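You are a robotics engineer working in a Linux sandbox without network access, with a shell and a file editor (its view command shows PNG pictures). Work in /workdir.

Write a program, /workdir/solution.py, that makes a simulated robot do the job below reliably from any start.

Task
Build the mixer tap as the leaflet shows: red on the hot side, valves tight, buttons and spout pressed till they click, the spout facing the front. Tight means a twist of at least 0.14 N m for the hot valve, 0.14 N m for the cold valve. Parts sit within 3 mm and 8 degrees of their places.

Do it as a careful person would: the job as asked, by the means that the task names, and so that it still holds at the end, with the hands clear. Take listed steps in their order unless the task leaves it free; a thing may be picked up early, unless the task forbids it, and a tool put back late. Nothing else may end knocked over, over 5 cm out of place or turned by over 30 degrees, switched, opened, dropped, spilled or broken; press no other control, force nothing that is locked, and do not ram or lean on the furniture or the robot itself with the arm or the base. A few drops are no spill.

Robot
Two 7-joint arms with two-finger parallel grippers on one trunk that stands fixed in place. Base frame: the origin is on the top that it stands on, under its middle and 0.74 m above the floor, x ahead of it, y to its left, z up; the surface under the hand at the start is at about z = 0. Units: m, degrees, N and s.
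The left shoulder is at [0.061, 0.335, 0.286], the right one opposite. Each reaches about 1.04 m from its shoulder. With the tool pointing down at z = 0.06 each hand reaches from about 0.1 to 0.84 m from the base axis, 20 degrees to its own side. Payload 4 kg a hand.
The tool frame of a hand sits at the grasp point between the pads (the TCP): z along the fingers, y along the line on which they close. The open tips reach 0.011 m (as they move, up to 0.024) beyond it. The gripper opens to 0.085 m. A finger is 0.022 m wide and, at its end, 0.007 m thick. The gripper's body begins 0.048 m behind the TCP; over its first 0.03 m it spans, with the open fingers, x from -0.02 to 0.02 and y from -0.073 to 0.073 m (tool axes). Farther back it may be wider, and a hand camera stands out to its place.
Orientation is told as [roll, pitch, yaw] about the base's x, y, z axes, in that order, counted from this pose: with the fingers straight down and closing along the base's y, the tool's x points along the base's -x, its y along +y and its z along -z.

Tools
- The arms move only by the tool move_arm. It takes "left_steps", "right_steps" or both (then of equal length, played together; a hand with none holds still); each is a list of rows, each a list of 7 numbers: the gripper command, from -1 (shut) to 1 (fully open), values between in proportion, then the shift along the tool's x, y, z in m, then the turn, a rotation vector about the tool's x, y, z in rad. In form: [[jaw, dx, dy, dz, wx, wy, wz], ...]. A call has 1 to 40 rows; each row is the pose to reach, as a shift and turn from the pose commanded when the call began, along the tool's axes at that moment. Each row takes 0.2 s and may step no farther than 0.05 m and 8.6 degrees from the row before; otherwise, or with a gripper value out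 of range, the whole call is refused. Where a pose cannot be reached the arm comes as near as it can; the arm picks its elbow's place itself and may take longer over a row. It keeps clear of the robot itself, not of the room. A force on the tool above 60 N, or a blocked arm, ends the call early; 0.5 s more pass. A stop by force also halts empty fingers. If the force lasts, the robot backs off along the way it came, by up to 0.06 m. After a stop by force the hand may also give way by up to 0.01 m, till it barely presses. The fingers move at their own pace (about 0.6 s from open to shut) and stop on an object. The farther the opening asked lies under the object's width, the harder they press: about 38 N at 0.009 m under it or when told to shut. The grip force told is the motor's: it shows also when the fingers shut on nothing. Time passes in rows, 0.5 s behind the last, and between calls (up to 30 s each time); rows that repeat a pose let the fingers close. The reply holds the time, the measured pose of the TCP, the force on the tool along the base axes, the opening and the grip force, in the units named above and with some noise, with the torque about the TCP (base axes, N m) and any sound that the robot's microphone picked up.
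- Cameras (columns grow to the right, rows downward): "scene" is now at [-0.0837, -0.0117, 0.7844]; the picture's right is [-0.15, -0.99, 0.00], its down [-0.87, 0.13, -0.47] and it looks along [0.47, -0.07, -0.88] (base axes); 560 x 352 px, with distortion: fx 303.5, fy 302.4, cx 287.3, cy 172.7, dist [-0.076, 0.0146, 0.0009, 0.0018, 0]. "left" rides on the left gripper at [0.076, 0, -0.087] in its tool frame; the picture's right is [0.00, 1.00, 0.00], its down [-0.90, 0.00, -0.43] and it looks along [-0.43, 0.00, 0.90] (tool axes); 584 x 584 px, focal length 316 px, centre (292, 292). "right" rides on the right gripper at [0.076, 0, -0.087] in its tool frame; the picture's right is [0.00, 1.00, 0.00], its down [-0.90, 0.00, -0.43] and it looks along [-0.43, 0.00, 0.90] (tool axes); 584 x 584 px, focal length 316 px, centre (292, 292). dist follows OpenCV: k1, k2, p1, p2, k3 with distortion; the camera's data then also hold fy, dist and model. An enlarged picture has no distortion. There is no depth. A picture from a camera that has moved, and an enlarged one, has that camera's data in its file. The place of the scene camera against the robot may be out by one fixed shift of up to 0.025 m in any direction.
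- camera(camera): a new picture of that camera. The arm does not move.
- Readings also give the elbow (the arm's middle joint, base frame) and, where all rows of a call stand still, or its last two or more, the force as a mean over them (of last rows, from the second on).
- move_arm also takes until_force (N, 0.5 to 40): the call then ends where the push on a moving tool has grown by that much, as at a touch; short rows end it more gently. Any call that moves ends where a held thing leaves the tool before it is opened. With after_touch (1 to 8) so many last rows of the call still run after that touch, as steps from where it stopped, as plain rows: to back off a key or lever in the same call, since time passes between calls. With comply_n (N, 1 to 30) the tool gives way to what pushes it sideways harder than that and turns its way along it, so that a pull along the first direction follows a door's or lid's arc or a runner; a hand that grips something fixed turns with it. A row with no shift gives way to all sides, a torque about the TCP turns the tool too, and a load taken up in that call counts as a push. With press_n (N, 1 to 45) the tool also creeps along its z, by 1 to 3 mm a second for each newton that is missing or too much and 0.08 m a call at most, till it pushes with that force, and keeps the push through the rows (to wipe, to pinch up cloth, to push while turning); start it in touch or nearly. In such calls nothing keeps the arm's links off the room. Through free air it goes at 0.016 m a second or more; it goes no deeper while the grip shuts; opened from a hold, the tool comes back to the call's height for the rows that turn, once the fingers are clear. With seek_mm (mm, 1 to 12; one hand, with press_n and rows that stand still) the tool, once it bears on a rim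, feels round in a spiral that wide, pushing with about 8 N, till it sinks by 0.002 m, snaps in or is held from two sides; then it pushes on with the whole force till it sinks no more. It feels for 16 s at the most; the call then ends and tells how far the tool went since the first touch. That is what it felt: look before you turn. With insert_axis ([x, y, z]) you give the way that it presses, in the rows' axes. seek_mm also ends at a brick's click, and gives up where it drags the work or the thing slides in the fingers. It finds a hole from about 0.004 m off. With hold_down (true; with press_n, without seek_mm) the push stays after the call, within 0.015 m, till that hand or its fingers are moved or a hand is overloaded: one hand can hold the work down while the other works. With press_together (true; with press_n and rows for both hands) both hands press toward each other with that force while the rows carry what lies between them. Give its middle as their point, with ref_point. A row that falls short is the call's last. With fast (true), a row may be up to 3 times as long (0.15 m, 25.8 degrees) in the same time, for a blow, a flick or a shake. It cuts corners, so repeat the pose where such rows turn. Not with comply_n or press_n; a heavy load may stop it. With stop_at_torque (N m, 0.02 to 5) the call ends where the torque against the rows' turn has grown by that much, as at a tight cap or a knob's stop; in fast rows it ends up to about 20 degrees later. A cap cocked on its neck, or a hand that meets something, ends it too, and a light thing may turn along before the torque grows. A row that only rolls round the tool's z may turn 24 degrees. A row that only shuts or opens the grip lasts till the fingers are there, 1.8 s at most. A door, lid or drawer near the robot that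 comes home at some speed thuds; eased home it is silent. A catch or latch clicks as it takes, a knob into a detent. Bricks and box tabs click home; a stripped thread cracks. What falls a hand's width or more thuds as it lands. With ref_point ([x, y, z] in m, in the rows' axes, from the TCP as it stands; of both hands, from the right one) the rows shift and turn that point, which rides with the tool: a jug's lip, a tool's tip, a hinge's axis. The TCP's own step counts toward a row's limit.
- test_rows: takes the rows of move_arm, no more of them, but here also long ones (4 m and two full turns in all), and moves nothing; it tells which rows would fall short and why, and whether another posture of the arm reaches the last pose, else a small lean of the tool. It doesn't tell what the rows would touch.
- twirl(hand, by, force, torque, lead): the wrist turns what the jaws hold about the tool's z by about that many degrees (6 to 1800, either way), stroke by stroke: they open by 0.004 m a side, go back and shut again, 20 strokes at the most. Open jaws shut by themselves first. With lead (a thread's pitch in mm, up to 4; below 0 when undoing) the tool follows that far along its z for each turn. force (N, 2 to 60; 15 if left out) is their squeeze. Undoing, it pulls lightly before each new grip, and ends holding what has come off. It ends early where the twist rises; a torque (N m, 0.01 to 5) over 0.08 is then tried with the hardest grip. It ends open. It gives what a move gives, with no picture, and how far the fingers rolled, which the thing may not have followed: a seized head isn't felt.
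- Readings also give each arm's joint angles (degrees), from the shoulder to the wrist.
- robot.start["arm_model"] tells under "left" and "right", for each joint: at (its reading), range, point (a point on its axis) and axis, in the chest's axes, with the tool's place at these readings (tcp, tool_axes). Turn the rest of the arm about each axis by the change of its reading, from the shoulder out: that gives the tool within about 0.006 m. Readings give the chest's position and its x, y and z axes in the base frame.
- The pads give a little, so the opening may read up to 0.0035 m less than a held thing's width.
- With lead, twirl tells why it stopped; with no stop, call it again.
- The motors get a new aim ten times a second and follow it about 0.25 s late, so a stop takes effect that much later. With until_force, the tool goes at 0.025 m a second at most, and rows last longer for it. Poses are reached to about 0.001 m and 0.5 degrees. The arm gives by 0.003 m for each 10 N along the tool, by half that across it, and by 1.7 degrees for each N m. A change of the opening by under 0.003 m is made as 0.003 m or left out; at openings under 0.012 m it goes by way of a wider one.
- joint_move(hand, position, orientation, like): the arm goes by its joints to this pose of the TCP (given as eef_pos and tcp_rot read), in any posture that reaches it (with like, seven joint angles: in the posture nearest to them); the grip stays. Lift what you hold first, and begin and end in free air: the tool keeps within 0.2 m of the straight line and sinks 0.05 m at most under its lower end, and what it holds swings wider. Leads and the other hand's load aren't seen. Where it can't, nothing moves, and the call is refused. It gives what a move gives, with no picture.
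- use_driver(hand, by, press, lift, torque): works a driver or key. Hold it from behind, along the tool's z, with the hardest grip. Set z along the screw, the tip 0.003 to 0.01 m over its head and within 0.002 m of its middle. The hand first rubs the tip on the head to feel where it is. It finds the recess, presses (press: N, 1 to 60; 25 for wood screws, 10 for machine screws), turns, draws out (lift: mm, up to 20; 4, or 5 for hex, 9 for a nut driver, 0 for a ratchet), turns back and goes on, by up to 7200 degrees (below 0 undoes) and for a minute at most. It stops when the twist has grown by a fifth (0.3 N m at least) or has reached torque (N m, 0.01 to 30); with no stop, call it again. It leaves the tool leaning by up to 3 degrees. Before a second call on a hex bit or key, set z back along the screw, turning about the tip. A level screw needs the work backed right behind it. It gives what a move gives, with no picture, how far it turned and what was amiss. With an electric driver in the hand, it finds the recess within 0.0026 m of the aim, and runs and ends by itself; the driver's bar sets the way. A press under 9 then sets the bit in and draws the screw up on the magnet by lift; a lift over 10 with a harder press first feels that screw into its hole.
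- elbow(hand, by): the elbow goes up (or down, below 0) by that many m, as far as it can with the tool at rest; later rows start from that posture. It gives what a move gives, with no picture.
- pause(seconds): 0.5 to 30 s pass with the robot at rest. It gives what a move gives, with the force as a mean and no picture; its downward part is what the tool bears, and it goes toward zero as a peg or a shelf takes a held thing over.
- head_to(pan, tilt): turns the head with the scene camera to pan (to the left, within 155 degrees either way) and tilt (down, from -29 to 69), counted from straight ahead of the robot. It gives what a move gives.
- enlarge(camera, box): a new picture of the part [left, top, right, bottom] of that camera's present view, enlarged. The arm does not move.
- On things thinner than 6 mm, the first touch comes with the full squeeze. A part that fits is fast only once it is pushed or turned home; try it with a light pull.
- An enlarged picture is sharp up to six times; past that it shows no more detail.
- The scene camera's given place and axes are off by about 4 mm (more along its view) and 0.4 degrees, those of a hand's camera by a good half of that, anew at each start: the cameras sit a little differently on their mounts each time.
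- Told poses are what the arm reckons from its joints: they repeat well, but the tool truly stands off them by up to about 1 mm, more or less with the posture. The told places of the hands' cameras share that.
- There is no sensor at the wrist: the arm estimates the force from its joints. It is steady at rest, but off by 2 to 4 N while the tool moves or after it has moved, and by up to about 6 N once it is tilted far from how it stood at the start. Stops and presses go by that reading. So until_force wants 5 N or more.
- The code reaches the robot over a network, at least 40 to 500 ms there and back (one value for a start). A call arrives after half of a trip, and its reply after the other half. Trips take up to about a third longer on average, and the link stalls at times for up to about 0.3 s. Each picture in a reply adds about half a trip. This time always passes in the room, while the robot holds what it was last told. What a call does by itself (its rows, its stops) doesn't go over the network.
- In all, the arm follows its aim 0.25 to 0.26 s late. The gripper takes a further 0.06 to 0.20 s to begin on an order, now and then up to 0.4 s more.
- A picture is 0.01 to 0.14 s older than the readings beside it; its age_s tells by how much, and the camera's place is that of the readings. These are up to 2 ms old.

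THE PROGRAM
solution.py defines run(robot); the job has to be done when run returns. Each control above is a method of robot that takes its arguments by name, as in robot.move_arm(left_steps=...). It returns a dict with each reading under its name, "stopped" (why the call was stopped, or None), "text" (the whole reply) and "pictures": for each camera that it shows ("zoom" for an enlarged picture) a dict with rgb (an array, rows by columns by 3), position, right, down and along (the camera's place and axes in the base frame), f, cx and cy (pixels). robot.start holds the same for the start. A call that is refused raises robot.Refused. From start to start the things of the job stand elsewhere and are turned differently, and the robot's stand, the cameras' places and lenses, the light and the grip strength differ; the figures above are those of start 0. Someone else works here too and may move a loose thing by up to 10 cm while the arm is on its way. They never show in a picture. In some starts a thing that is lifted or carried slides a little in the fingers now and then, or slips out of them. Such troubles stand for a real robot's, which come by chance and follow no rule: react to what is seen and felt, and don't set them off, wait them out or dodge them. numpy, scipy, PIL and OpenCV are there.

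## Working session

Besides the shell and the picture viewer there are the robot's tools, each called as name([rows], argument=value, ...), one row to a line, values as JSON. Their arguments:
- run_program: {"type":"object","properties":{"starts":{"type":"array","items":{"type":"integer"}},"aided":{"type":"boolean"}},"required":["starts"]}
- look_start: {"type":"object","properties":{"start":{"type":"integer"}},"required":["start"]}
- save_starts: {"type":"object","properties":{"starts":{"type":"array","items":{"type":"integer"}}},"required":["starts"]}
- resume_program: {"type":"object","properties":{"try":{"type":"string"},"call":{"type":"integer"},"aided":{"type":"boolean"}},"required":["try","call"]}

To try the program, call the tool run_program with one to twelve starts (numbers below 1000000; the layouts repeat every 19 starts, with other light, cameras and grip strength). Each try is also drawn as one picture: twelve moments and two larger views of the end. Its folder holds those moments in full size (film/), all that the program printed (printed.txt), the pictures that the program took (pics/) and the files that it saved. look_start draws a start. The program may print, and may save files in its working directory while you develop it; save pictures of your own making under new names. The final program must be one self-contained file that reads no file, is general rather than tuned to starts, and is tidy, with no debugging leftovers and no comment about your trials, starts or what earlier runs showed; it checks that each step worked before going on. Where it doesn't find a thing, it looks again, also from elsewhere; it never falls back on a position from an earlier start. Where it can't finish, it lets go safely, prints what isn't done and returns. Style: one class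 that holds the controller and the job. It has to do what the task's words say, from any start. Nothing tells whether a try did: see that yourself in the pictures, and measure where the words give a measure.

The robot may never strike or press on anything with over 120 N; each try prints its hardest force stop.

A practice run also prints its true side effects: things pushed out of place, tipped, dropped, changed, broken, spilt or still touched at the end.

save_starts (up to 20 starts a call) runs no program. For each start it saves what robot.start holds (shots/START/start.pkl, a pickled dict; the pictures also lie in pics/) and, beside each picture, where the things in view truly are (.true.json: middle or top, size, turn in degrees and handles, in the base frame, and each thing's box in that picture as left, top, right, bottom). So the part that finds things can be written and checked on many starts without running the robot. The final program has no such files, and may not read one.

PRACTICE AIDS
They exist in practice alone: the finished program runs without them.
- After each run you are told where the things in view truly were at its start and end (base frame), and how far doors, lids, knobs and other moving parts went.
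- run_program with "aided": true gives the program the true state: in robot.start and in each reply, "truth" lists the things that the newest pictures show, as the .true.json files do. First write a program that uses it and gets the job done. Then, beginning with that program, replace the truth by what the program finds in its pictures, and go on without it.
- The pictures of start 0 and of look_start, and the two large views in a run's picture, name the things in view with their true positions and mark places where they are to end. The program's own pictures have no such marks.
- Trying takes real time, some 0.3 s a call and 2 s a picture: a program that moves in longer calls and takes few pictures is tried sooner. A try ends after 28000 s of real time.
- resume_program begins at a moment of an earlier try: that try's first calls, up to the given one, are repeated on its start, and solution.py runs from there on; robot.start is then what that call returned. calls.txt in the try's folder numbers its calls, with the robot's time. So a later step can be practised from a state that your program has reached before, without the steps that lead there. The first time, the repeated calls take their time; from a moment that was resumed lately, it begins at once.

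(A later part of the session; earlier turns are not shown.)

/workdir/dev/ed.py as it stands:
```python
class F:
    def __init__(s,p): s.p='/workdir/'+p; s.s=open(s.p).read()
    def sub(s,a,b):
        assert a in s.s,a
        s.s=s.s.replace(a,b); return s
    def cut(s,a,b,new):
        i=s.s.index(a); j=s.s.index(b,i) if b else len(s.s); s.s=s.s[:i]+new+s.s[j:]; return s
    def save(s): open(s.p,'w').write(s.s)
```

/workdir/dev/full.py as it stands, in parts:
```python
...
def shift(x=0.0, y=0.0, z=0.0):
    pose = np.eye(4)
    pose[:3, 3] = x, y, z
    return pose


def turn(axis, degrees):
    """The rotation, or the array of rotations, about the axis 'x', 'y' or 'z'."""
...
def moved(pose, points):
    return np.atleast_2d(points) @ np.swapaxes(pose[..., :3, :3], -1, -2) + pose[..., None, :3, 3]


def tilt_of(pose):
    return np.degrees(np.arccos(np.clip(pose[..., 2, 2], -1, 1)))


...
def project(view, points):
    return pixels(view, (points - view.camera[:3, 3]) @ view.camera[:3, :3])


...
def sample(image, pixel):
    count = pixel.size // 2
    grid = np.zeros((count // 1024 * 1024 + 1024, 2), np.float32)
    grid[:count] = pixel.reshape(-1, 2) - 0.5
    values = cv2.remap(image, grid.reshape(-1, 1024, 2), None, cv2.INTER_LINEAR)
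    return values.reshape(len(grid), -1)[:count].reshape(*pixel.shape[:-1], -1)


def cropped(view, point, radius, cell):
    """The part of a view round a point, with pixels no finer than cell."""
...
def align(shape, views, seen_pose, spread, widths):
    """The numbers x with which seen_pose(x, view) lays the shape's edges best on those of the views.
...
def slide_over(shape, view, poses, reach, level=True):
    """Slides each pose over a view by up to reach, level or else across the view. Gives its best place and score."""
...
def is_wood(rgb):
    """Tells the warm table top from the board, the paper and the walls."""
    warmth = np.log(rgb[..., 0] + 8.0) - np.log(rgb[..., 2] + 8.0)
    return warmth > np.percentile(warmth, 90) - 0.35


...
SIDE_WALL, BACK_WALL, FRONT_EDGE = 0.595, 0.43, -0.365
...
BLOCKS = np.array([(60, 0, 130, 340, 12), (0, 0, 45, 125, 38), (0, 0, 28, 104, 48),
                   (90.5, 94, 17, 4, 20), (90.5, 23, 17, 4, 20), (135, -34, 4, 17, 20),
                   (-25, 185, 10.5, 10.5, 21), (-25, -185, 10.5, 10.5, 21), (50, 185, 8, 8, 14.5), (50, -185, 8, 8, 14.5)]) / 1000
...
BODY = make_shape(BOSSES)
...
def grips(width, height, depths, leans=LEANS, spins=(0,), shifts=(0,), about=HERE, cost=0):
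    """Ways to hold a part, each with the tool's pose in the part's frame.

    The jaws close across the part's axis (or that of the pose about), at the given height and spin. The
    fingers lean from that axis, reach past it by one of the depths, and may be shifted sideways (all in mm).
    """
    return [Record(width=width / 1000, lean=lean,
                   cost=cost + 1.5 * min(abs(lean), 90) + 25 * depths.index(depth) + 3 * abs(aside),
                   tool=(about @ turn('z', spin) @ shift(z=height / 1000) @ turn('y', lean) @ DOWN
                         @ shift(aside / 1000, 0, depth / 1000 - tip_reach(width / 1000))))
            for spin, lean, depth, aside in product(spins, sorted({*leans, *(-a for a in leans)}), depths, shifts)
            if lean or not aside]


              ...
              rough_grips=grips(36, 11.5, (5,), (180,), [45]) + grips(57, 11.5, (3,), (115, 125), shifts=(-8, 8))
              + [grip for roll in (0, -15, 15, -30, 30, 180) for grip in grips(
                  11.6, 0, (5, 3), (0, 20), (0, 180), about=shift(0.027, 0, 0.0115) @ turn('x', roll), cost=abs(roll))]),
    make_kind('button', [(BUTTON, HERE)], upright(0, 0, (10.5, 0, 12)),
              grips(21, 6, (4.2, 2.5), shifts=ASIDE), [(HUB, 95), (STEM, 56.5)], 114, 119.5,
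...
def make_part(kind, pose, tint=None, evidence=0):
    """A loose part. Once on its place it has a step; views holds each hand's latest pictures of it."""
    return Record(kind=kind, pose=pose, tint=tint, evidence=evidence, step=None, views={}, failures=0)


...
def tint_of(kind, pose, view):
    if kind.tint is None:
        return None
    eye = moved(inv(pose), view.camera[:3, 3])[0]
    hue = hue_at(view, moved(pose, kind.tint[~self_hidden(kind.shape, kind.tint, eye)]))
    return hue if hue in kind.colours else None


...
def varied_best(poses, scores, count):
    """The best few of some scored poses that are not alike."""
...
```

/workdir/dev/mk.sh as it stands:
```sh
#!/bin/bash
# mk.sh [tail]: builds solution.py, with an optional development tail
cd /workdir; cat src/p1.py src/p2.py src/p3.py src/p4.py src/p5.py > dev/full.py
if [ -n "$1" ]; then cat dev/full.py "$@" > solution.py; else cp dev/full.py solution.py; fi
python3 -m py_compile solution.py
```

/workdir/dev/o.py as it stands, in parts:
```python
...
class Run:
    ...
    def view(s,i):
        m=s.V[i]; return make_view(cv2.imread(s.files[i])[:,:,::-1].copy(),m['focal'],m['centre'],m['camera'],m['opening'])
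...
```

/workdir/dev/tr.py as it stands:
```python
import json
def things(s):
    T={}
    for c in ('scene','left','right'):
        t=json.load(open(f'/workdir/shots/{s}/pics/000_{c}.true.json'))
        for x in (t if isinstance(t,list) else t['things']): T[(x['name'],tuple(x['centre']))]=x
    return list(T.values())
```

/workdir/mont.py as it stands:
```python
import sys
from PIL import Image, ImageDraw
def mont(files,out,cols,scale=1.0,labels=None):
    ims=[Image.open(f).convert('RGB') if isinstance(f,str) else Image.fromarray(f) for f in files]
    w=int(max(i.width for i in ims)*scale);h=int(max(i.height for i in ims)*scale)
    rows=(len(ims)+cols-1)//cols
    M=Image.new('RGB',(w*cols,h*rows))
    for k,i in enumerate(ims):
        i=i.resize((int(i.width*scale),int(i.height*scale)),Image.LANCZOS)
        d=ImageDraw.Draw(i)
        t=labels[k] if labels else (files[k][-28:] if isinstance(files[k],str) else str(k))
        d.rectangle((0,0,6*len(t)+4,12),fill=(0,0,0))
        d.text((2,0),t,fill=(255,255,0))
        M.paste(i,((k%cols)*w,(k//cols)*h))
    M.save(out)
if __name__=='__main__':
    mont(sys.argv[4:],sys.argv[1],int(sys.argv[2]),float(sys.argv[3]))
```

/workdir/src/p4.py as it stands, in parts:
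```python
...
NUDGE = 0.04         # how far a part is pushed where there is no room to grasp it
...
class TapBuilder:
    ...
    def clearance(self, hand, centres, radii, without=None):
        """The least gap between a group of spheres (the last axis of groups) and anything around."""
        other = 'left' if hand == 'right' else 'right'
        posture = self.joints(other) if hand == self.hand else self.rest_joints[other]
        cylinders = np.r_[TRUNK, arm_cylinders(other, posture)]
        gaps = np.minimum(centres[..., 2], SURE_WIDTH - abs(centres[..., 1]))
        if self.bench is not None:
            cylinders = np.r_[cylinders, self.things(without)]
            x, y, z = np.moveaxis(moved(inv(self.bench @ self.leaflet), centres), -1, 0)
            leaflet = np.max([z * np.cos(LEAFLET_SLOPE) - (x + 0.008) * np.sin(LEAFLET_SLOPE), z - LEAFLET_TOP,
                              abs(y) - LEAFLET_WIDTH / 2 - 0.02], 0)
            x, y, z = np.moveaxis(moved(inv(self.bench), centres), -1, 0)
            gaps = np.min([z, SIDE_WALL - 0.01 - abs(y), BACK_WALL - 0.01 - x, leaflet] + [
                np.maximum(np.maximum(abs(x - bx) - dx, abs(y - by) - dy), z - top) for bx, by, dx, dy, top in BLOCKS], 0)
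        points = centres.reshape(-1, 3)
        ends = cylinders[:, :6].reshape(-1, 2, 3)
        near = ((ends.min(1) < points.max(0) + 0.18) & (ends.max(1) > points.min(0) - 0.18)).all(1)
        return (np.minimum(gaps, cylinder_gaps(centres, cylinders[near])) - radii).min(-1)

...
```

```bash
cd /workdir/dev; cat t_drop.py; cat t_plan.py; cat log.py; cat o.py
```

```text
# ---- deliberate drops, for practice only: PLAN[start] = [(step title, fraction of the way, height, tilt), ...]
import glob
def which_start(robot):
    for s in range(19):
        d = pickle.load(open(f'/workdir/shots/{s}/start.pkl', 'rb'))
        if np.allclose(d['left_eef_pos'], robot.start['left_eef_pos'], atol=2e-3) and np.allclose(d['right_eef_pos'], robot.start['right_eef_pos'], atol=2e-3): return s
_insert = Dev.insert
def insert(self, step):
    if not hasattr(self, 'drops'): self.drops = {d[0]: d[1:] for d in PLAN.get(which_start(self.robot), [])}
    if step.title not in self.drops: return _insert(self, step)
    share, height, tilt = self.drops.pop(step.title)
    part = self.held.part; now = self.tool() @ self.held.in_hand; mid = middle_of(part.kind, now)
    at = mid + share * ((self.bench @ step.place)[:3, 3] - mid); at[2] = height
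    tools = np.array([shift(*at) @ turn('z', a) @ turn('y', t) @ turn('z', b) @ shift(*-mid) @ self.tool() for a in range(0, 360, 45) for b in range(0, 360, 45) for t in (tilt, 0.7 * tilt)])
    self.reach(tools, np.tile([0, 100], 64))
    print(f'DROP {step.title} at {_mm(middle_of(part.kind, self.tool() @ self.held.in_hand) - self.bench[:3, 3])} tilt {tilt_of(self.tool() @ self.held.in_hand):.0f}')
    part.pose = self.tool() @ self.held.in_hand
    self.slipped, self.held, self.lost_track = part, None, True
    self.set_jaws(min(self.opening() + 0.02, FULLY_OPEN))
    raise RuntimeError('it was dropped on purpose')
Dev.insert = insert
PLAN = {4: [('hot washer', .5, .13, 40), ('cold cover', .5, .15, 50), ('hot button', .5, .14, 70)],
        5: [('cold valve', .4, .15, 20), ('hot handle', .5, .15, 80), ('ring', .5, .15, 85)],
        6: [('cold washer', .85, .14, 10), ('hot cover', .8, .17, 20), ('spout', .1, .14, 0)],
        7: [('hot valve', .7, .16, 10), ('cold handle', .8, .17, 30), ('cold button', .8, .16, 10)],
        17: [('hot washer', .2, .1, 80), ('cold button', .3, .1, 90), ('ring', .7, .16, 20)],
        18: [('cold valve', .2, .12, 60), ('cold handle', .2, .1, 90), ('hot button', .6, .15, 20)]}


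# ======== development logging ========
import pickle, time, json, traceback
np.set_printoptions(precision=1, suppress=True, linewidth=200)
LOG = {'views': [], 'events': [], 'truth': {}}
def _mm(p): return (1000 * np.asarray(p)).round(1)
def _pose(p): return f'{_mm(p[:3,3])} t{tilt_of(p):.1f} h{heading_of(p):.0f}'
_fit, _best_fit = fit, best_fit
LAST = {}
def best_fit(kind, views, guesses, rise, tip, *a, **k):
    pose, seen = _best_fit(kind, views, guesses, rise, tip, *a, **k)
    if rise > 0.001:
        print(f'      look#{len(LOG["views"])-1}x{len(views)} {kind.name} seen {seen:.2f} {_pose(pose)}', DEV.err(kind, pose)); LOG['views'][-1]['found'] = (kind.name, pose, seen)
    return pose, seen
_captive_fit = captive_fit
def captive_fit(shape, kind, view, *a):
    pose, seen = _captive_fit(shape, kind, view, *a)
    print(f'      look#{len(LOG["views"])-1}c {kind.name} seen {seen:.2f} {_pose(pose)}', DEV.err(kind, pose)); LOG['views'][-1]['found'] = (kind.name, pose, seen)
    return pose, seen
def fit(shape, views, pose, spread, *a):
    r = _fit(shape, views, pose, spread, *a); LAST.setdefault('fits', []).append(r[1][0] if len(r[1]) == 1 else r[1]); return r
class Dev(TapBuilder):
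    ncall = 0
    def say(self, *a): print(f'[{self.readings["clock"]:6.1f} c{self.ncall} cpu{time.process_time():.0f}]', *a)
    def err(self, kind, pose):
        T = [t for t in self.readings.get('truth', []) if kind.name in t['name'].split()[-1]]
        if not T: return ''
        m = middle_of(kind, pose); t = min(T, key=lambda t: norm(m - t['centre']))
        return f'| err {_mm(m - t["centre"])} true tilt {t["tilt"]} yaw {t["yaw"]}'
    def call(self, control, **arguments):
        self.ncall += 1
        if self.ncall > CAP: raise SystemError('call cap')
        try: r = super().call(control, **arguments)
        except self.robot.Refused as e:
            self.ncall -= 1; self.say('REFUSED', control, e); raise
        for line in r['text'].splitlines():
            if line.startswith('heard') or line.startswith('fingers rolled'): self.say('   ', line[:100])
        if r['stopped'] and 'until_force' not in arguments: self.say('    stopped', control, r['stopped'][:90])
        return r
    def enlarged(self, camera, box):
        v = super().enlarged(camera, box)
        LOG['views'].append(dict(name=camera, focal=v.focal, centre=v.centre, camera=v.camera, opening=v.opening, call=self.ncall, bench=self.bench,
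                                 tool=self.tool(), truth=self.readings.get('truth'), mount=self.mounts[camera],
                                 held=self.held and (self.held.part.kind.name, self.held.in_hand), who=traceback.extract_stack()[-3].name))
        return v
    def calibrate(self, hand):
        super().calibrate(hand); self.say('calibrated', hand, _pose(self.bench), 'mount', _mm(as_step(self.mounts[hand])), 'drift', _mm(self.drift[hand]), 'hot', self.hot_side)
    def find_bench(self):
        LAST.clear(); r = super().find_bench(); self.say('bench', _pose(r[1]), 'leaflet', _pose(self.leaflet), 'seen', np.round(LAST['fits'][-1], 2).tolist()); return r
    def search(self, view, *bars):
        n = len(self.parts); LOG['events'].append(('search', len(LOG['views']), self.bench, self.leaflet, [(p.kind.name, p.pose) for p in self.parts]))
        super().search(view, *bars); self.say('search')
        for p in self.parts[n:]:
            e = self.err(p.kind, p.pose)
            if not QUIET: print('     ', p.kind.name, p.tint, _pose(p.pose), e)
    def locate(self, part, *a):
        LOG['events'].append(('locate', len(LOG['views']), part.kind.name, part.pose, bool(part.step)))
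        super().locate(part, *a)
    def grasp(self, part, pose, grip):
        super().grasp(part, pose, grip); self.say('grasped', part.kind.name, self.hand, 'lean', grip.lean, 'cost', grip.cost, 'opening', self.opening(), 'tool', _pose(self.tool() @ DOWN))
    def check_hold(self):
        LAST.clear(); b = self.held.in_hand; n = len(LOG['views']); LOG['events'].append(('hold', n, self.held.part.kind.name, b, self.held.as_taken)); r = super().check_hold(); k = self.held.part.kind
        d = inv(b) @ self.held.in_hand
        for m in LOG['views'][n:]: m['found'] = (k.name, self.tool() @ self.held.in_hand, 0)
        print(f'      hold#{len(LOG["views"])-1} moved {1000*r:.1f} seen {np.round(LAST["fits"],2).tolist()} d {_mm(middle_of(k,self.held.in_hand)-middle_of(k,b))} tilt {tilt_of(d):.1f} spin {heading_of(d):.1f}', self.err(k, self.tool() @ self.held.in_hand)); return r
    def check_place(self, step):
        LAST.clear(); g = super().check_place(step); print(f'      place#{len(LOG["views"])-1}', np.round(LAST.get('fits', []), 2).tolist(), _mm(g[:2, 3]))
        LOG['views'][-1]['place'] = (step.kind.name, self.bench @ step.axis); return g
    def gap_over(self, goal):
        g = super().gap_over(goal)
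        if LAST.get('gap') != g: print(f'      gap {1000*g:.1f}', _mm((self.tool() @ self.held.in_hand - goal)[:2, 3]), self.readings[self.hand + '_ft_force'])
        LAST['gap'] = g; return g
    def feel(self, goal, force=TOUCH):
        r = super().feel(goal, force)
        print('        feel', 'TOUCH' if r else '', _mm((self.tool() - goal)[:3, 3]), round(apart(self.tool(), goal)[1], 1))
        return r
    def play(self, steps, *w, **o):
        a = self.tool(); r = super().play(steps, *w, **o)
        if 'press_n' in o or 'stop_at_torque' in o: self.say('    ', {k: v for k, v in o.items() if k != 'insert_axis'}, 'went', _mm((self.tool() - a)[:3, 3]), round(apart(a, self.tool())[1], 1), self.readings[self.hand + '_moment'])
        return r
    def install(self, step):
        self.say('==', step.title); self.dump('step'); super().install(step)
        o = inv(self.bench @ step.place) @ shift(z=step.kind.travel) @ step.part.pose; self.say('   done', step.title, _pose(o))
    def set_down(self, goals):
        self.say('set_down'); super().set_down(goals)
    def recover(self, *a, **k):
        self.dump('state'); super().recover(*a, **k)
    def work_through(self, steps):
        self.steps = steps; return super().work_through(steps)
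    def dump(self, name):
        class P(pickle.Pickler):
            def persistent_id(s, o):
                if isinstance(o, Record) and hasattr(o, 'rests'): return o.name
                if isinstance(o, Record) and hasattr(o, 'rgb'): return 'view'
                if o is STANDING_SPOUT: return 'STANDING_SPOUT'
                if o is CAPPED_HANDLE: return 'CAPPED_HANDLE'
        d = {k: v for k, v in self.__dict__.items() if k not in ('robot', 'lenses', 'get_bearings')}; d['readings'] = {k: v for k, v in self.readings.items() if k != 'pictures'}
        with open(f'{name}{self.ncall}.pkl', 'wb') as h: P(h).dump(d)
        if name == 'state': self.say('dump', traceback.format_exc().count('File'), ' < '.join(l.split(' in ')[-1] for l in traceback.format_exc().splitlines()[::-1] if 'File' in l))
    def job(self):
        if not RESUME: return self.build()
        KIND = {k.name: k for k in KINDS}
        class U(pickle.Unpickler):
            def persistent_load(s, p): return KIND.get(p) or globals().get(p)
        d = U(open('/workdir/runs/%s/step%d.pkl' % RESUME, 'rb')).load(); d['readings'].update(self.readings); self.__dict__.update(d)
        self.lenses = pickle.load(open('/workdir/runs/%s/lenses.pkl' % RESUME[0], 'rb'))
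        for p in self.parts: p.views = {}; p.failures = 0
        for st, new in zip(self.steps, make_steps(self.hot_side)): st.place, st.goals = new.place, new.goals; st.captive = getattr(st, 'captive', new.captive)
        self.resumed()
    def resumed(self):
        global make_steps
        self.get_bearings = lambda: None; steps = self.steps; make_steps = lambda side: steps; self.build()
RESUME = None
CAP = 950
QUIET = True
class Tee:
    def __init__(self, out): self.out, self.lines, self.line = out, [], ''
    def flush(self): pass
    def write(self, text):
        self.lines.append(text); self.line += text
        if self.line.endswith('\n'):
            if self.line[0] not in '[ ' or self.line.endswith('] end\n'): self.out.write(self.line)
            self.line = ''
def run(robot):
    global DEV
    import sys; sys.stdout = Tee(sys.stdout)
    if RESUME: robot.start.setdefault('pictures', {})
    DEV = Dev(robot)
    try: DEV.job()
    except SystemError as e: print(e)
    finally:
        pickle.dump(DEV.lenses, open('lenses.pkl', 'wb')); DEV.say('end'); open('log.txt', 'w').write(''.join(sys.stdout.lines)); sys.stdout = sys.stdout.out; pickle.dump(LOG, open('log.pkl', 'wb'))
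# offline helpers
import sys, pickle, glob, json, time, os
sys.path.insert(0,'/workdir'); sys.path.insert(0,'/workdir/dev')
exec(''.join(open(f'/workdir/src/p{i}.py').read() for i in (1,2,3,4,5)))
from mont import mont
from tr import things as true_things
np.set_printoptions(precision=2, suppress=True, linewidth=200)
KIND={k.name:k for k in KINDS}
class Run:
    def __init__(s,d):
        s.d=d if d.startswith('/') else '/workdir/runs/'+d; s.log=pickle.load(open(s.d+'/log.pkl','rb')); s.files=sorted(glob.glob(s.d+'/pics/*_zoom.png'),key=lambda n:int(n.split('/')[-1].split('_')[0]))[-len(s.log['views']):]
        s.start=int(s.d.split('start')[-1]); s.V=s.log['views']; assert len(s.files)==len(s.V),(len(s.files),len(s.V))
    def view(s,i):
        m=s.V[i]; return make_view(cv2.imread(s.files[i])[:,:,::-1].copy(),m['focal'],m['centre'],m['camera'],m['opening'])
    def searches(s): return [e for e in s.log['events'] if e[0]=='search']
    def mosaic(s,k=0):
        e=s.searches()[k]; i=e[1]; j=i
        while s.V[j-1]['name']=='scene' and s.V[j-1]['who']!='overview' and s.V[j-1]['focal']>500: j-=1
        return stitched([s.view(n) for n in range(j,i)]) if j<i else s.view(i-1)
    def builder(s,k=0):
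        class R: start=pickle.load(open(f'/workdir/shots/{s.start%19}/start.pkl','rb'))
        b=TapBuilder(R); e=s.searches()[k]; b.bench,b.leaflet=e[2],(e[3] if np.ndim(e[3]) else shift(0.225,e[3]))
        b.parts=[Record(kind=KIND[n],pose=p,step=1,tint=None) for n,p in e[4]]; return b
def draw(view,shape,pose,img=None,col=(0,255,0),s=1):
    img=(cv2.resize(view.rgb[...,:3],None,fx=s,fy=s,interpolation=cv2.INTER_CUBIC) if s!=1 else view.rgb[...,:3].copy()) if img is None else img
    L=outline(shape,view,inv(view.camera)@pose)
    for (u,v),w in zip(L.pixel*s,L.weight): cv2.circle(img,(int(u*16-8),int(v*16-8)),12,col,-1,cv2.LINE_AA,4)
    return img
def save(img,n): cv2.imwrite('/workdir/v/'+n+'.png',img[:,:,::-1])
def ps(p): return f'{(1000*p[:3,3]).round(1)} t{tilt_of(p):.1f} h{heading_of(p):.0f}'
def oldview(n,opening=None):
    d=json.load(open(n+'.json')); c=np.eye(4); c[:3]=np.c_[d['right'],d['down'],d['along'],d['position']]
    return make_view(cv2.imread(n+'.png')[:,:,::-1].copy(),d['f'],(d['cx'],d['cy']),c,opening)

def state(run,call):
    class U(pickle.Unpickler):
        def persistent_load(s,p): return KIND.get(p) or globals().get(p)
    class R: start=pickle.load(open(f'/workdir/shots/{int(run.split("start")[-1])%19}/start.pkl','rb'))
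    b=TapBuilder(R); b.__dict__.update(U(open(f'/workdir/runs/{run}/state{call}.pkl','rb')).load()); b.leaflet=b.leaflet if np.ndim(b.leaflet) else shift(0.225,b.leaflet); return b
```

```bash
cd /workdir; cat src/p2.py
```

```text
# ------------------------------------------------------------------------------------- sight

VOXEL = 0.0005
FINE = (2, 1.2, 0.7, 0.35)  # mm: the search widths of a close fit


def make_view(rgb, focal, centre, camera, opening=None):
    """A picture without distortion. The opening is that of the fingers in a hand's picture.

    Where the picture has a fourth channel and that is 0, its edges are ignored.
    """
    return Record(rgb=rgb, focal=focal, centre=np.array(centre), camera=camera, opening=opening, fields={})


def pixels(view, seen):
    """The pixels of points that are given in the camera's frame."""
    return view.centre + view.focal * seen[..., :2] / np.maximum(seen[..., 2:], 1e-3)


def project(view, points):
    return pixels(view, (points - view.camera[:3, 3]) @ view.camera[:3, :3])


def at_height(view, pixel, z):
    """The points at height z that these pixels show."""
    ray = (pixel - view.centre) / view.focal @ view.camera[:3, :2].T + view.camera[:3, 2]
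    return view.camera[:3, 3] + ray * (z - view.camera[2, 3]) / np.minimum(ray[..., 2:], -1e-3)


def magnification(view, point):
    """Pixels per metre at a point."""
    return view.focal / ((point - view.camera[:3, 3]) @ view.camera[:3, 2])


def sample(image, pixel):
    count = pixel.size // 2
    grid = np.zeros((count // 1024 * 1024 + 1024, 2), np.float32)
    grid[:count] = pixel.reshape(-1, 2) - 0.5
    values = cv2.remap(image, grid.reshape(-1, 1024, 2), None, cv2.INTER_LINEAR)
    return values.reshape(len(grid), -1)[:count].reshape(*pixel.shape[:-1], -1)


def cropped(view, point, radius, cell):
    """The part of a view round a point, with pixels no finer than cell."""
    scale, size = magnification(view, point), np.array(view.rgb.shape[1::-1])
    middle, shrink = project(view, point), min(1, 1 / (cell * scale))
    low = np.clip(middle - 1.25 * radius * scale, 0, size - 40).astype(int)
    high = np.clip(middle + 1.25 * radius * scale, low + 40, size).astype(int)
    rgb = cv2.resize(view.rgb[low[1]:high[1], low[0]:high[0]], None, fx=shrink, fy=shrink,
                     interpolation=cv2.INTER_AREA)
    return make_view(rgb, view.focal * shrink, (view.centre - low) * shrink, view.camera, view.opening)


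def blank_out(view, cylinders):
    """Has the edges ignored where these cylinders show in a view."""
    if view.rgb.shape[2] == 3:
        view.rgb = np.dstack([view.rgb, np.ones_like(view.rgb[..., 0])])
    mask = view.rgb[..., 3].copy()
    for a, b, radius in zip(cylinders[:, :3], cylinders[:, 3:6], cylinders[:, 6] + 0.003):
        rim = radius * CIRCLE[:, :2] @ np.linalg.svd([b - a])[2][1:]
        ends = np.r_[a + rim - 0.002 * unit(b - a), b + rim + 0.002 * unit(b - a)]
        if (magnification(view, ends) > 0).all():
            cv2.fillConvexPoly(mask, cv2.convexHull(project(view, ends).astype(np.int32)), 0)
    view.rgb[..., 3], view.fields = mask, {}


def stitched(tiles):
    """One view out of several enlarged ones that were taken from the same place."""
    focal, size = tiles[0].focal, np.array(tiles[0].rgb.shape[1::-1])
    low = np.min([-t.centre / t.focal for t in tiles], 0) * focal
    high = np.max([(size - t.centre) / t.focal for t in tiles], 0) * focal
    width, height = (int(n) for n in high - low)
    total = np.zeros((height, width, 4), np.float32)
    for tile in tiles:
        feather = np.outer(*(np.bartlett(n + 2)[1:-1] ** 2 for n in tile.rgb.shape[:2]))[..., None]
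        scale = focal / tile.focal
        warp = np.c_[scale * np.eye(2), (0.5 - tile.centre) * scale - low - 0.5]
        total += cv2.warpAffine(np.dstack([tile.rgb * feather, feather]).astype(np.float32), warp, (width, height))
    rgb = (total[..., :3] / np.maximum(total[..., 3:], 1e-20)).round().astype(np.uint8)
    return make_view(rgb, focal, -low, tiles[0].camera, tiles[0].opening)


def gradients(view):
    """The gradients of a view as vectors of twice their angle, and their energy."""
    image = cv2.GaussianBlur(16 * np.sqrt(view.rgb[..., :3].astype(np.float32) + 4), (0, 0), 0.8)
    gx, gy = cv2.Scharr(image, -1, 1, 0) / 32, cv2.Scharr(image, -1, 0, 1) / 32
    xx, yy, xy = (np.einsum('ijk,ijk->ij', a, b) for a, b in ((gx, gx), (gy, gy), (gx, gy)))
    return np.dstack([xx - yy, 2 * xy]) * view.rgb[..., 3:].min(2, initial=1, keepdims=True), xx + yy


def edge_field(view, blur=0.0):
    """The edges of a view as vectors of twice their angle, about 1 long whatever their contrast."""
    if 'sharp' not in view.fields:
        vectors, energy = gradients(view)
        level = cv2.GaussianBlur(energy, (0, 0), 2.0) + 0.3 * energy + 3 * np.median(energy[::3, ::3]) + 1
        view.fields['sharp'] = vectors / level[..., None]
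    octave = round(2 * np.log2(max(blur, 0.5)))
    if octave <= -2:
        return view.fields['sharp']
    if octave not in view.fields:
        gain = np.float32(np.sqrt(1 + 2.0 ** octave))
        view.fields[octave] = cv2.GaussianBlur(view.fields['sharp'], (0, 0), 2 ** (octave / 2)) * gain
    return view.fields[octave]


def doubled(normals):
    return np.stack([normals[:, 0] ** 2 - normals[:, 1] ** 2, 2 * normals[:, 0] * normals[:, 1]], 1)


def pattern_of(line):
    """What an outline expects of the edge field, less a share of what mere straight lines would give."""
    expected = doubled(line.normal)
    expected -= line.discount * line.weight @ expected / (line.weight.sum() + 1e-9)
    return expected * line.weight[:, None] / max(line.weight.sum(), 0.6 * line.total, 1e-9)


def make_shape(pieces, loops=(), gap=0.002, discount=1):
    """The edges of a thing made of turned pieces, and of closed loops of straight edges.

    A piece is a profile and its pose. The profile's corners run anticlockwise; each is radius and
    height in mm, then optionally the weight of its rim and that of the outline of the next side.
    discount is the share in pattern_of.
    """
    rims, sides, hull, profiles = [], [], [], []
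    for corners, pose in pieces:
        table = np.array([(corner + (1, 1))[:4] for corner in corners], float)
        profile = table[:, :2] / 1000
        runs = np.roll(profile, -1, 0) - profile
        normals = unit(runs[:, ::-1] * [1, -1])
        origin, (x, y, z) = pose[:3, 3], pose[:3, :3].T
        profiles.append((profile, origin, z))
        for i, (radius, height) in enumerate(profile):
            angles = np.linspace(0, 2 * np.pi, max(12, int(2 * np.pi * radius / gap)), endpoint=False)[:, None]
            out = np.cos(angles) * x + np.sin(angles) * y
            hull.append(origin + radius * out + height * z)
            if radius > 0 and table[i, 2] > 0:
                bisector = unit(normals[i] + normals[i - 1])
                rims.append(np.c_[hull[-1], np.cross(z, out), bisector[0] * out + bisector[1] * z,
                                  np.full(len(out), table[i, 2])])
            count = int(norm(runs[i]) / gap + 0.4)
            if normals[i, 0] > 0.1 and table[i, 3] > 0:
                sides += [np.r_[profile[i] + runs[i] * (k + 0.5) / count, normals[i], table[i, 3], origin, x, y, z]
                          for k in range(count)]
    for loop in loops:
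        loop = np.array(loop) / 1000
        for a, b in zip(loop, np.roll(loop, -1, 0)):
            rims.append([np.r_[p, unit(b - a), 0, 0, 1, 1] for p in np.linspace(a, b, int(norm(b - a) / gap / 2))])
    hull = np.concatenate(hull)
    low = hull.min(0) - 0.002
    solid = np.zeros(((hull.max(0) + 0.002 - low) / VOXEL).astype(int) + 1, bool)
    for profile, origin, axis in profiles:
        fill_turned(solid, low, profile, origin, axis)
    return Record(rims=np.concatenate(rims), sides=np.reshape(sides, (-1, 17)), low=low, solid=solid, discount=discount,
                  hull=hull[::max(1, len(hull) // 150)], middle=(hull.min(0) + hull.max(0)) / 2, sketches={})


def fill_turned(solid, low, profile, origin, axis):
    """Marks the voxels that lie inside one turned piece."""
    (radius, top), bottom = profile.max(0), profile[:, 1].min() - 0.001
    section = np.zeros((int((top - bottom) * 1e4) + 20, int(radius * 1e4) + 20), np.uint8)
    cv2.fillPoly(section, [np.round((profile - [0, bottom]) * 1e4).astype(np.int32)], 1)
    ends, pad = origin + np.outer([bottom, top], axis), radius * np.sqrt(1.0001 - axis ** 2)
    first = np.maximum((ends.min(0) - pad - low) / VOXEL, 0).astype(int)
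    last = np.minimum((ends.max(0) + pad - low) / VOXEL + 1, solid.shape).astype(int)
    grid = np.ix_(*[(low[k] + (np.arange(first[k], last[k]) + 0.5) * VOXEL - origin[k]).astype(np.float32)
                    for k in range(3)])
    z = sum(g * np.float32(a) for g, a in zip(grid, axis))
    r = np.sqrt(np.maximum(sum(g * g for g in grid) - z * z, 0))
    solid[tuple(map(slice, first, last))] |= section[
        np.clip(((z - np.float32(bottom)) * 1e4).astype(np.int16), 0, len(section) - 1),
        np.minimum((r * 1e4).astype(np.int16), section.shape[1] - 1)] > 0


def self_hidden(shape, points, eye):
    steps = np.arange(0.0005, 0.06, 0.0012)[:, None]
    cells = (((points - shape.low)[:, None] + unit(eye - points)[:, None] * steps) / VOXEL).astype(np.int32)
    return shape.solid.ravel()[np.ravel_multi_index(np.moveaxis(cells, -1, 0), shape.solid.shape, 'clip')].any(1)


def edges_from(shape, eye):
    """The rims and outlines that an eye sees: rows of point, tangent, outward normal and weight."""
    r, height, out, up, weight = shape.sides[:, :5].T[..., None]
    origin, x, y, z = np.split(shape.sides[:, 5:], 4, 1)
    ex, ey, ez = (((eye - origin) * axis).sum(1, keepdims=True) for axis in (x, y, z))
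    cosine = (out * r - up * (ez - height)) / (out * np.hypot(ex, ey) + 1e-9)
    edges = [shape.rims]
    for side in (1, -1):
        angle = np.arctan2(ey, ex) + side * np.arccos(np.clip(cosine, -1, 1))
        e = np.cos(angle) * x + np.sin(angle) * y
        rows = np.c_[origin + r * e + height * z, out * z - up * e, out * e + up * z, weight]
        edges.append(rows[abs(cosine[:, 0]) < 0.97])
    edges = np.concatenate(edges)
    return edges[~self_hidden(shape, edges[:, :3] + 0.0006 * edges[:, 6:9], eye)]


def sketch_from(shape, eye):
    """A thinned-out edges_from that is kept for all eyes in about that direction."""
    key = (*np.round(6 * unit(eye - shape.middle)), norm(eye) < 0.45)
    if key not in shape.sketches:
        edges = edges_from(shape, shape.middle + unit(np.array(key[:3])) * (0.2 if key[3] else 0.8))
        shape.sketches[key] = edges[::len(edges) // 130 + 1].astype(np.float32)
    return shape.sketches[key]


def outline(shape, view, seen_pose, edges_of=edges_from):
    """Where the edges of a shape, posed in the camera's frame, fall in a view."""
    rotation, position = seen_pose[:3, :3], seen_pose[:3, 3]
    edges = edges_of(shape, -position @ rotation)
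    seen = edges[:, :3] @ rotation.T + position
    pixel, scale = pixels(view, seen), view.focal / seen[:, 2]
    tangent = 1e4 * (pixels(view, seen + 1e-4 * edges[:, 3:6] @ rotation.T) - pixel)
    length = np.hypot(*tangent.T) + 1e-9
    weight = edges[:, 9] * np.minimum(length / scale, 1)
    keep = (pixel > 3).all(1) & (pixel < np.array(view.rgb.shape[1::-1]) - 3).all(1) & (weight > 0.05)
    if view.opening is not None:
        keep &= ~behind_fingers(seen, view.opening)
    return Record(points=edges[keep, :3], pixel=pixel[keep], weight=weight[keep], scale=scale[keep],
                  normal=(tangent[:, ::-1] * [1, -1] / length[:, None])[keep], total=weight.sum(),
                  discount=shape.discount)


def support(shape, view, seen_pose):
    """How well a view bears out the edges of a posed shape: 0 by chance, near 1 at best."""
    line = outline(shape, view, seen_pose)
    if len(line.pixel) < 12:
        return 0.0
    found = sample(edge_field(view, 0.0002 * line.scale.mean()), line.pixel)
    return float((found / np.maximum(norm(found, axis=1), 1)[:, None] * pattern_of(line)).sum())


def align(shape, views, seen_pose, spread, widths):
    """The numbers x with which seen_pose(x, view) lays the shape's edges best on those of the views.

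    spread tells how far each number may lie from 0; widths (mm) narrow the search round by round.
    """
    spread = np.asarray(spread, float)
    x, steps = np.zeros(len(spread)), np.linspace(-3, 3, 31)
    for width in np.array(widths) / 1000:
        slopes, profiles, weights = [], [], []
        for view in views:
            line = outline(shape, view, seen_pose(x, view))
            if len(line.pixel) < 8:
                continue
            nudged = pixels(view, moved(np.array([seen_pose(x + d, view) for d in 1e-5 * np.eye(len(x))]), line.points))
            slopes.append((((nudged - line.pixel) * line.normal).sum(2) * 1e5 / line.scale / width).T)
            across = line.pixel[:, None] + (line.normal * line.scale[:, None] * width)[:, None] * steps[:, None]
            found = sample(edge_field(view, 0.15 * width * line.scale.mean()), across)
            profiles.append(np.maximum((found * doubled(line.normal)[:, None]).sum(2), 0) ** 2)
            weights.append(line.weight)
        if not slopes:
            break
        slopes, profiles, weights = map(np.concatenate, (slopes, profiles, weights))
        change = np.zeros(len(x))
        for sigma in (1.2, 1, 0.8, 0.7, 0.6, 0.5, 0.45, 0.4, 0.4, 0.4):
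            votes = profiles * np.exp(-0.5 * ((steps - (slopes @ change)[:, None]) / sigma) ** 2)
            mass = votes.sum(1)
            pull = slopes.T * (0.1 * weights * mass / (mass + 0.3) / sigma ** 2)
            change = np.linalg.solve(pull @ slopes + np.diag(spread ** -2),
                                     pull @ (votes @ steps / (mass + 1e-9)) - x / spread ** 2)
        x = x + change
    return x


def fit(shape, views, pose, spread, widths=FINE, about=None):
    """Refines a pose. Gives the new one and its support in each view.

    spread is that of its shift, and of its turn (rad) about its middle or the given point. The shape may look
    a little larger or smaller than drawn, so its size tells its distance only roughly.
    """
    pivot = shift(*moved(pose, shape.middle if about is None else about)[0])
    local = inv(pivot) @ pose
    seen_pivot = {id(view): inv(view.camera) @ pivot for view in views}

    def seen_pose(x, view):
        return seen_pivot[id(view)] @ as_pose(x) @ np.diag([1 + x[6]] * 3 + [1]) @ local

    x = align(shape, views, seen_pose, [*spread, 0.008], widths)
    return pivot @ as_pose(x) @ local, [support(shape, view, seen_pose(x, view)) for view in views]


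def slide_over(shape, view, poses, reach, level=True):
    """Slides each pose over a view by up to reach, level or else across the view. Gives its best place and score."""
    middles = moved(poses, shape.middle)[:, 0]
    span = 2 * int(reach * magnification(view, middles[0]) / 2 + 1)
    field = np.pad(edge_field(view, 1.4), ((span, span), (span, span), (0, 0))).view(np.complex64)[..., 0]
    windows = np.lib.stride_tricks.sliding_window_view(field, (2 * span + 1,) * 2)[..., ::2, ::2]
    slides, scores = np.zeros((len(poses), 2)), np.zeros(len(poses))
    for i, seen_pose in enumerate(inv(view.camera) @ poses):
        line = outline(shape, view, seen_pose, sketch_from)
        columns, rows = line.pixel.astype(int).T
        match = np.einsum('i,ijk', (pattern_of(line) @ [1, -1j]).astype(np.complex64), windows[rows, columns]).real
        scores[i], slides[i] = match.max(), np.unravel_index(match.argmax(), match.shape)[::-1]
    poses, slides = poses.copy(), 2 * slides - span
    poses[:, :3, 3] += (at_height(view, project(view, middles) + slides, middles[:, 2:]) - middles if level
                        else slides @ view.camera[:3, :2].T / magnification(view, middles)[:, None])
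    return poses, scores


def busy_spots(view, size, z=0.025):
    """Places at height z where bold edges of many directions crowd within size, and how densely."""
    if 'bold' not in view.fields:
        vectors, energy = gradients(view)
        bold = np.dstack([vectors, norm(vectors, axis=2)]) / (energy[..., None] + 100)
        view.fields['bold'] = cv2.resize(bold, None, fx=0.25, fy=0.25, interpolation=cv2.INTER_AREA)
    scale = magnification(view, at_height(view, np.array(view.rgb.shape[1::-1]) / 2, z))
    smooth = cv2.GaussianBlur(view.fields['bold'], (0, 0), 0.4 * size * scale / 4)
    crowd = smooth[..., 2] - norm(smooth[..., :2], axis=2)
    peaks = crowd == ndimage.maximum_filter(crowd, int(size * scale / 4) + 3)
    return at_height(view, 4 * np.argwhere(peaks)[:, ::-1] + 2, z), crowd[peaks] / crowd.max()


def hue_at(view, points):
    """'red' or 'blue' if many of these points look so, else None."""
    if len(points) < 3:
        return None
    red, green, blue = np.log(sample(view.rgb, project(view, points))[:, :3] + 8.0).T
    shares = {'red': np.mean(red - green > np.maximum(0.3, 0.15 + 0.5 * (green - blue))),
              'blue': np.mean(2 * blue - red - green > 0.5)}
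    return max(shares, key=shares.get) if max(shares.values()) > 0.25 else None


def is_wood(rgb):
    """Tells the warm table top from the board, the paper and the walls."""
    warmth = np.log(rgb[..., 0] + 8.0) - np.log(rgb[..., 2] + 8.0)
    return warmth > np.percentile(warmth, 90) - 0.35
```

```bash
cd /workdir; awk 'length>120 {print FILENAME":"FNR": "length": "$0}' src/p*.py; cat > dev/unused.py <<'E'
import ast,re,collections
s=open('/workdir/dev/full.py').read(); t=ast.parse(s)
names=collections.Counter(re.findall(r'[A-Za-z_]\w*',s))
print('once:',[n.name for n in ast.walk(t) if isinstance(n,ast.FunctionDef) and names[n.name]<2])
print('globals once:',[x.id for n in t.body if isinstance(n,ast.Assign) for x in ast.walk(n.targets[0]) if isinstance(x,ast.Name) and names[x.id]<2])
for f in ast.walk(t):
    if isinstance(f,ast.FunctionDef):
        st={x.id for x in ast.walk(f) if isinstance(x,ast.Name) and isinstance(x.ctx,ast.Store)}|{a.arg for a in f.args.args}
        ld={x.id for x in ast.walk(f) if isinstance(x,ast.Name) and isinstance(x.ctx,ast.Load)}
        if st-ld-{'_','self'}: print(f.name,st-ld-{'_','self'})
at=collections.Counter(x.attr for x in ast.walk(t) if isinstance(x,ast.Attribute) and isinstance(x.ctx,ast.Load))
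print('attrs never read:',{x.attr for x in ast.walk(t) if isinstance(x,ast.Attribute) and isinstance(x.ctx,ast.Store)}-set(at))
print('record fields never read:',{k.arg for x in ast.walk(t) if isinstance(x,ast.Call) and getattr(x.func,'id','')=='Record' for k in x.keywords}-set(at))
E
python3 dev/unused.py
```

```text
src/p3.py:16: 130:                    (-25, 185, 10.5, 10.5, 21), (-25, -185, 10.5, 10.5, 21), (50, 185, 8, 8, 14.5), (50, -185, 8, 8, 14.5)]) / 1000
src/p3.py:136: 121:                   11.6, 0, (5, 3), (0, 20), (0, 180), about=shift(0.027, 0, 0.0115) @ turn('x', roll), cost=abs(roll))]),
src/p3.py:159: 127:     before, on, above = np.split(~is_wood(sample(view.rgb, project(view, moved(bench @ frames, strips.reshape(-1, 3))))), 3, 1)
src/p4.py:127: 122:                 np.maximum(np.maximum(abs(x - bx) - dx, abs(y - by) - dy), z - top) for bx, by, dx, dy, top in BLOCKS], 0)
src/p4.py:356: 125:         x = align(BODY, views, seen_pose, [0.003] * 3 + [0.005] * 3 + [0.004, 0.004, 0.0005, 0.01], (3, 2, 1.5, 1, 0.6, 0.4))
src/p5.py:45: 123:                 yield make_part(kind, pose, tint_of(kind, pose, near), (seen + 0.15 * clutter - 0.26) * np.sqrt(kind.size))
src/p5.py:161: 124:         slid, _ = varied_best(*slide_over(kind.shape, cropped(views[-1], middle, radius, kind.cell), slid, 0.006, False), 4)
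src/p5.py:285: 124:             gaps = self.clearance(self.hand, hull + np.outer([0, 0.01, 0.02, NUDGE], way)[:, None] + [0, 0, 0.002], 0, part)
src/p5.py:390: 124:         goals = np.array([shift(*spot) @ turn('z', heading) @ turn('y', tilt) @ turn('z', spin) @ shift(*-kind.shape.middle)
src/p5.py:391: 124:                           for spot, heading, spin in product(spots, range(0, 360, 45), kind.spins[0] + np.array([0, 180]))])
once: ['__init__']
globals once: []
attrs never read: set()
record fields never read: {None, 'lean'}
```

```bash
cd /workdir/dev; cp -r ../src ../src_bak21; cat > e1.py <<'E'
from ed import F
f=F('src/p3.py')
f.sub('''                   (-25, 185, 10.5, 10.5, 21), (-25, -185, 10.5, 10.5, 21), (50, 185, 8, 8, 14.5), (50, -185, 8, 8, 14.5)]) / 1000''',
'''                   (-25, 185, 10.5, 10.5, 21), (-25, -185, 10.5, 10.5, 21),
                   (50, 185, 8, 8, 14.5), (50, -185, 8, 8, 14.5)]) / 1000''')
f.sub('''              + [grip for roll in (0, -15, 15, -30, 30, 180) for grip in grips(
                  11.6, 0, (5, 3), (0, 20), (0, 180), about=shift(0.027, 0, 0.0115) @ turn('x', roll), cost=abs(roll))]),''',
'''              + [grip for roll in (0, -15, 15, -30, 30, 180)
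                 for grip in grips(11.6, 0, (5, 3), (0, 20), (0, 180), cost=abs(roll),
                                   about=shift(0.027, 0, 0.0115) @ turn('x', roll))]),''')
f.sub('''    before, on, above = np.split(~is_wood(sample(view.rgb, project(view, moved(bench @ frames, strips.reshape(-1, 3))))), 3, 1)
''','''    points = moved(bench @ frames, strips.reshape(-1, 3))
    before, on, above = np.split(~is_wood(sample(view.rgb, project(view, points))), 3, 1)
''')
f.sub('''    return [Record(width=width / 1000, lean=lean,
                   cost=''','''    return [Record(width=width / 1000,
                   cost=''')
f.save()
f=F('src/p4.py')
f.sub('''            gaps = np.min([z, SIDE_WALL - 0.01 - abs(y), BACK_WALL - 0.01 - x, leaflet] + [
                np.maximum(np.maximum(abs(x - bx) - dx, abs(y - by) - dy), z - top) for bx, by, dx, dy, top in BLOCKS], 0)
''','''            blocks = [np.maximum(np.maximum(abs(x - bx) - dx, abs(y - by) - dy), z - top)
                      for bx, by, dx, dy, top in BLOCKS]
            gaps = np.min([z, SIDE_WALL - 0.01 - abs(y), BACK_WALL - 0.01 - x, leaflet, *blocks], 0)
''')
f.sub('''        x = align(BODY, views, seen_pose, [0.003] * 3 + [0.005] * 3 + [0.004, 0.004, 0.0005, 0.01], (3, 2, 1.5, 1, 0.6, 0.4))
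''','''        spread = [0.003] * 3 + [0.005] * 3 + [0.004, 0.004, 0.0005, 0.01]
        x = align(BODY, views, seen_pose, spread, (3, 2, 1.5, 1, 0.6, 0.4))
''')
f.save()
f=F('src/p5.py')
f.sub('''                yield make_part(kind, pose, tint_of(kind, pose, near), (seen + 0.15 * clutter - 0.26) * np.sqrt(kind.size))
''','''                evidence = (seen + 0.15 * clutter - 0.26) * np.sqrt(kind.size)
                yield make_part(kind, pose, tint_of(kind, pose, near), evidence)
''')
f.sub('''        slid, _ = varied_best(*slide_over(kind.shape, cropped(views[-1], middle, radius, kind.cell), slid, 0.006, False), 4)
''','''        coarse = cropped(views[-1], middle, radius, kind.cell)
        slid, _ = varied_best(*slide_over(kind.shape, coarse, slid, 0.006, False), 4)
''')
f.sub('''            gaps = self.clearance(self.hand, hull + np.outer([0, 0.01, 0.02, NUDGE], way)[:, None] + [0, 0, 0.002], 0, part)
''','''            track = hull + np.outer([0, 0.01, 0.02, NUDGE], way)[:, None] + [0, 0, 0.002]
            gaps = self.clearance(self.hand, track, 0, part)
''')
f.sub('''        goals = np.array([shift(*spot) @ turn('z', heading) @ turn('y', tilt) @ turn('z', spin) @ shift(*-kind.shape.middle)
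                          for spot, heading, spin in product(spots, range(0, 360, 45), kind.spins[0] + np.array([0, 180]))])
''','''        lying = turn('y', tilt) @ turn('z', kind.spins[0] + np.array([0, 180])) @ shift(*-kind.shape.middle)
        goals = np.concatenate([shift(*spot) @ turn('z', heading) @ lying
                                for spot, heading in product(spots, range(0, 360, 45))])
''')
f.save()
f=F('dev/log.py')
f.sub("'lean', grip.lean, ","'lean', round(180 - tilt_of(grip.tool)), ").sub('CAP = 950','CAP = 1400').save()
E
python3 e1.py; ./mk.sh; python3 unused.py; awk 'length>120' full.py; wc full.py; grep -c . ../runs/021_start*/calls.txt; tail -qn1 ../runs/021_start*/log.txt
```

```text
once: ['__init__']
globals once: []
attrs never read: set()
record fields never read: {None}
 1802 11791 95659 full.py
../runs/021_start19/calls.txt:470
../runs/021_start20/calls.txt:425
../runs/021_start24/calls.txt:419
../runs/021_start25/calls.txt:420
../runs/021_start26/calls.txt:429
../runs/021_start27/calls.txt:392
../runs/021_start28/calls.txt:407
../runs/021_start30/calls.txt:443
../runs/021_start31/calls.txt:420
../runs/021_start35/calls.txt:222
../runs/021_start36/calls.txt:407
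../runs/021_start37/calls.txt:434
[1072.3 c470 cpu67] end
[ 874.4 c425 cpu39] end
[ 853.7 c419 cpu43] end
[ 828.7 c420 cpu38] end
[ 856.5 c429 cpu52] end
[ 817.3 c392 cpu34] end
[ 807.3 c407 cpu44] end
[ 846.2 c443 cpu70] end
[ 954.7 c420 cpu36] end
[ 583.5 c222 cpu53] end
[ 925.1 c407 cpu39] end
[ 920.2 c434 cpu42] end
```

```bash
cd /workdir; dev/mk.sh dev/log.py dev/t_plan.py dev/t_drop.py; tail -5 solution.py
```

```text
    part.pose = self.tool() @ self.held.in_hand
    self.slipped, self.held, self.lost_track = part, None, True
    self.set_jaws(min(self.opening() + 0.02, FULLY_OPEN))
    raise RuntimeError('it was dropped on purpose')
Dev.insert = insert
```

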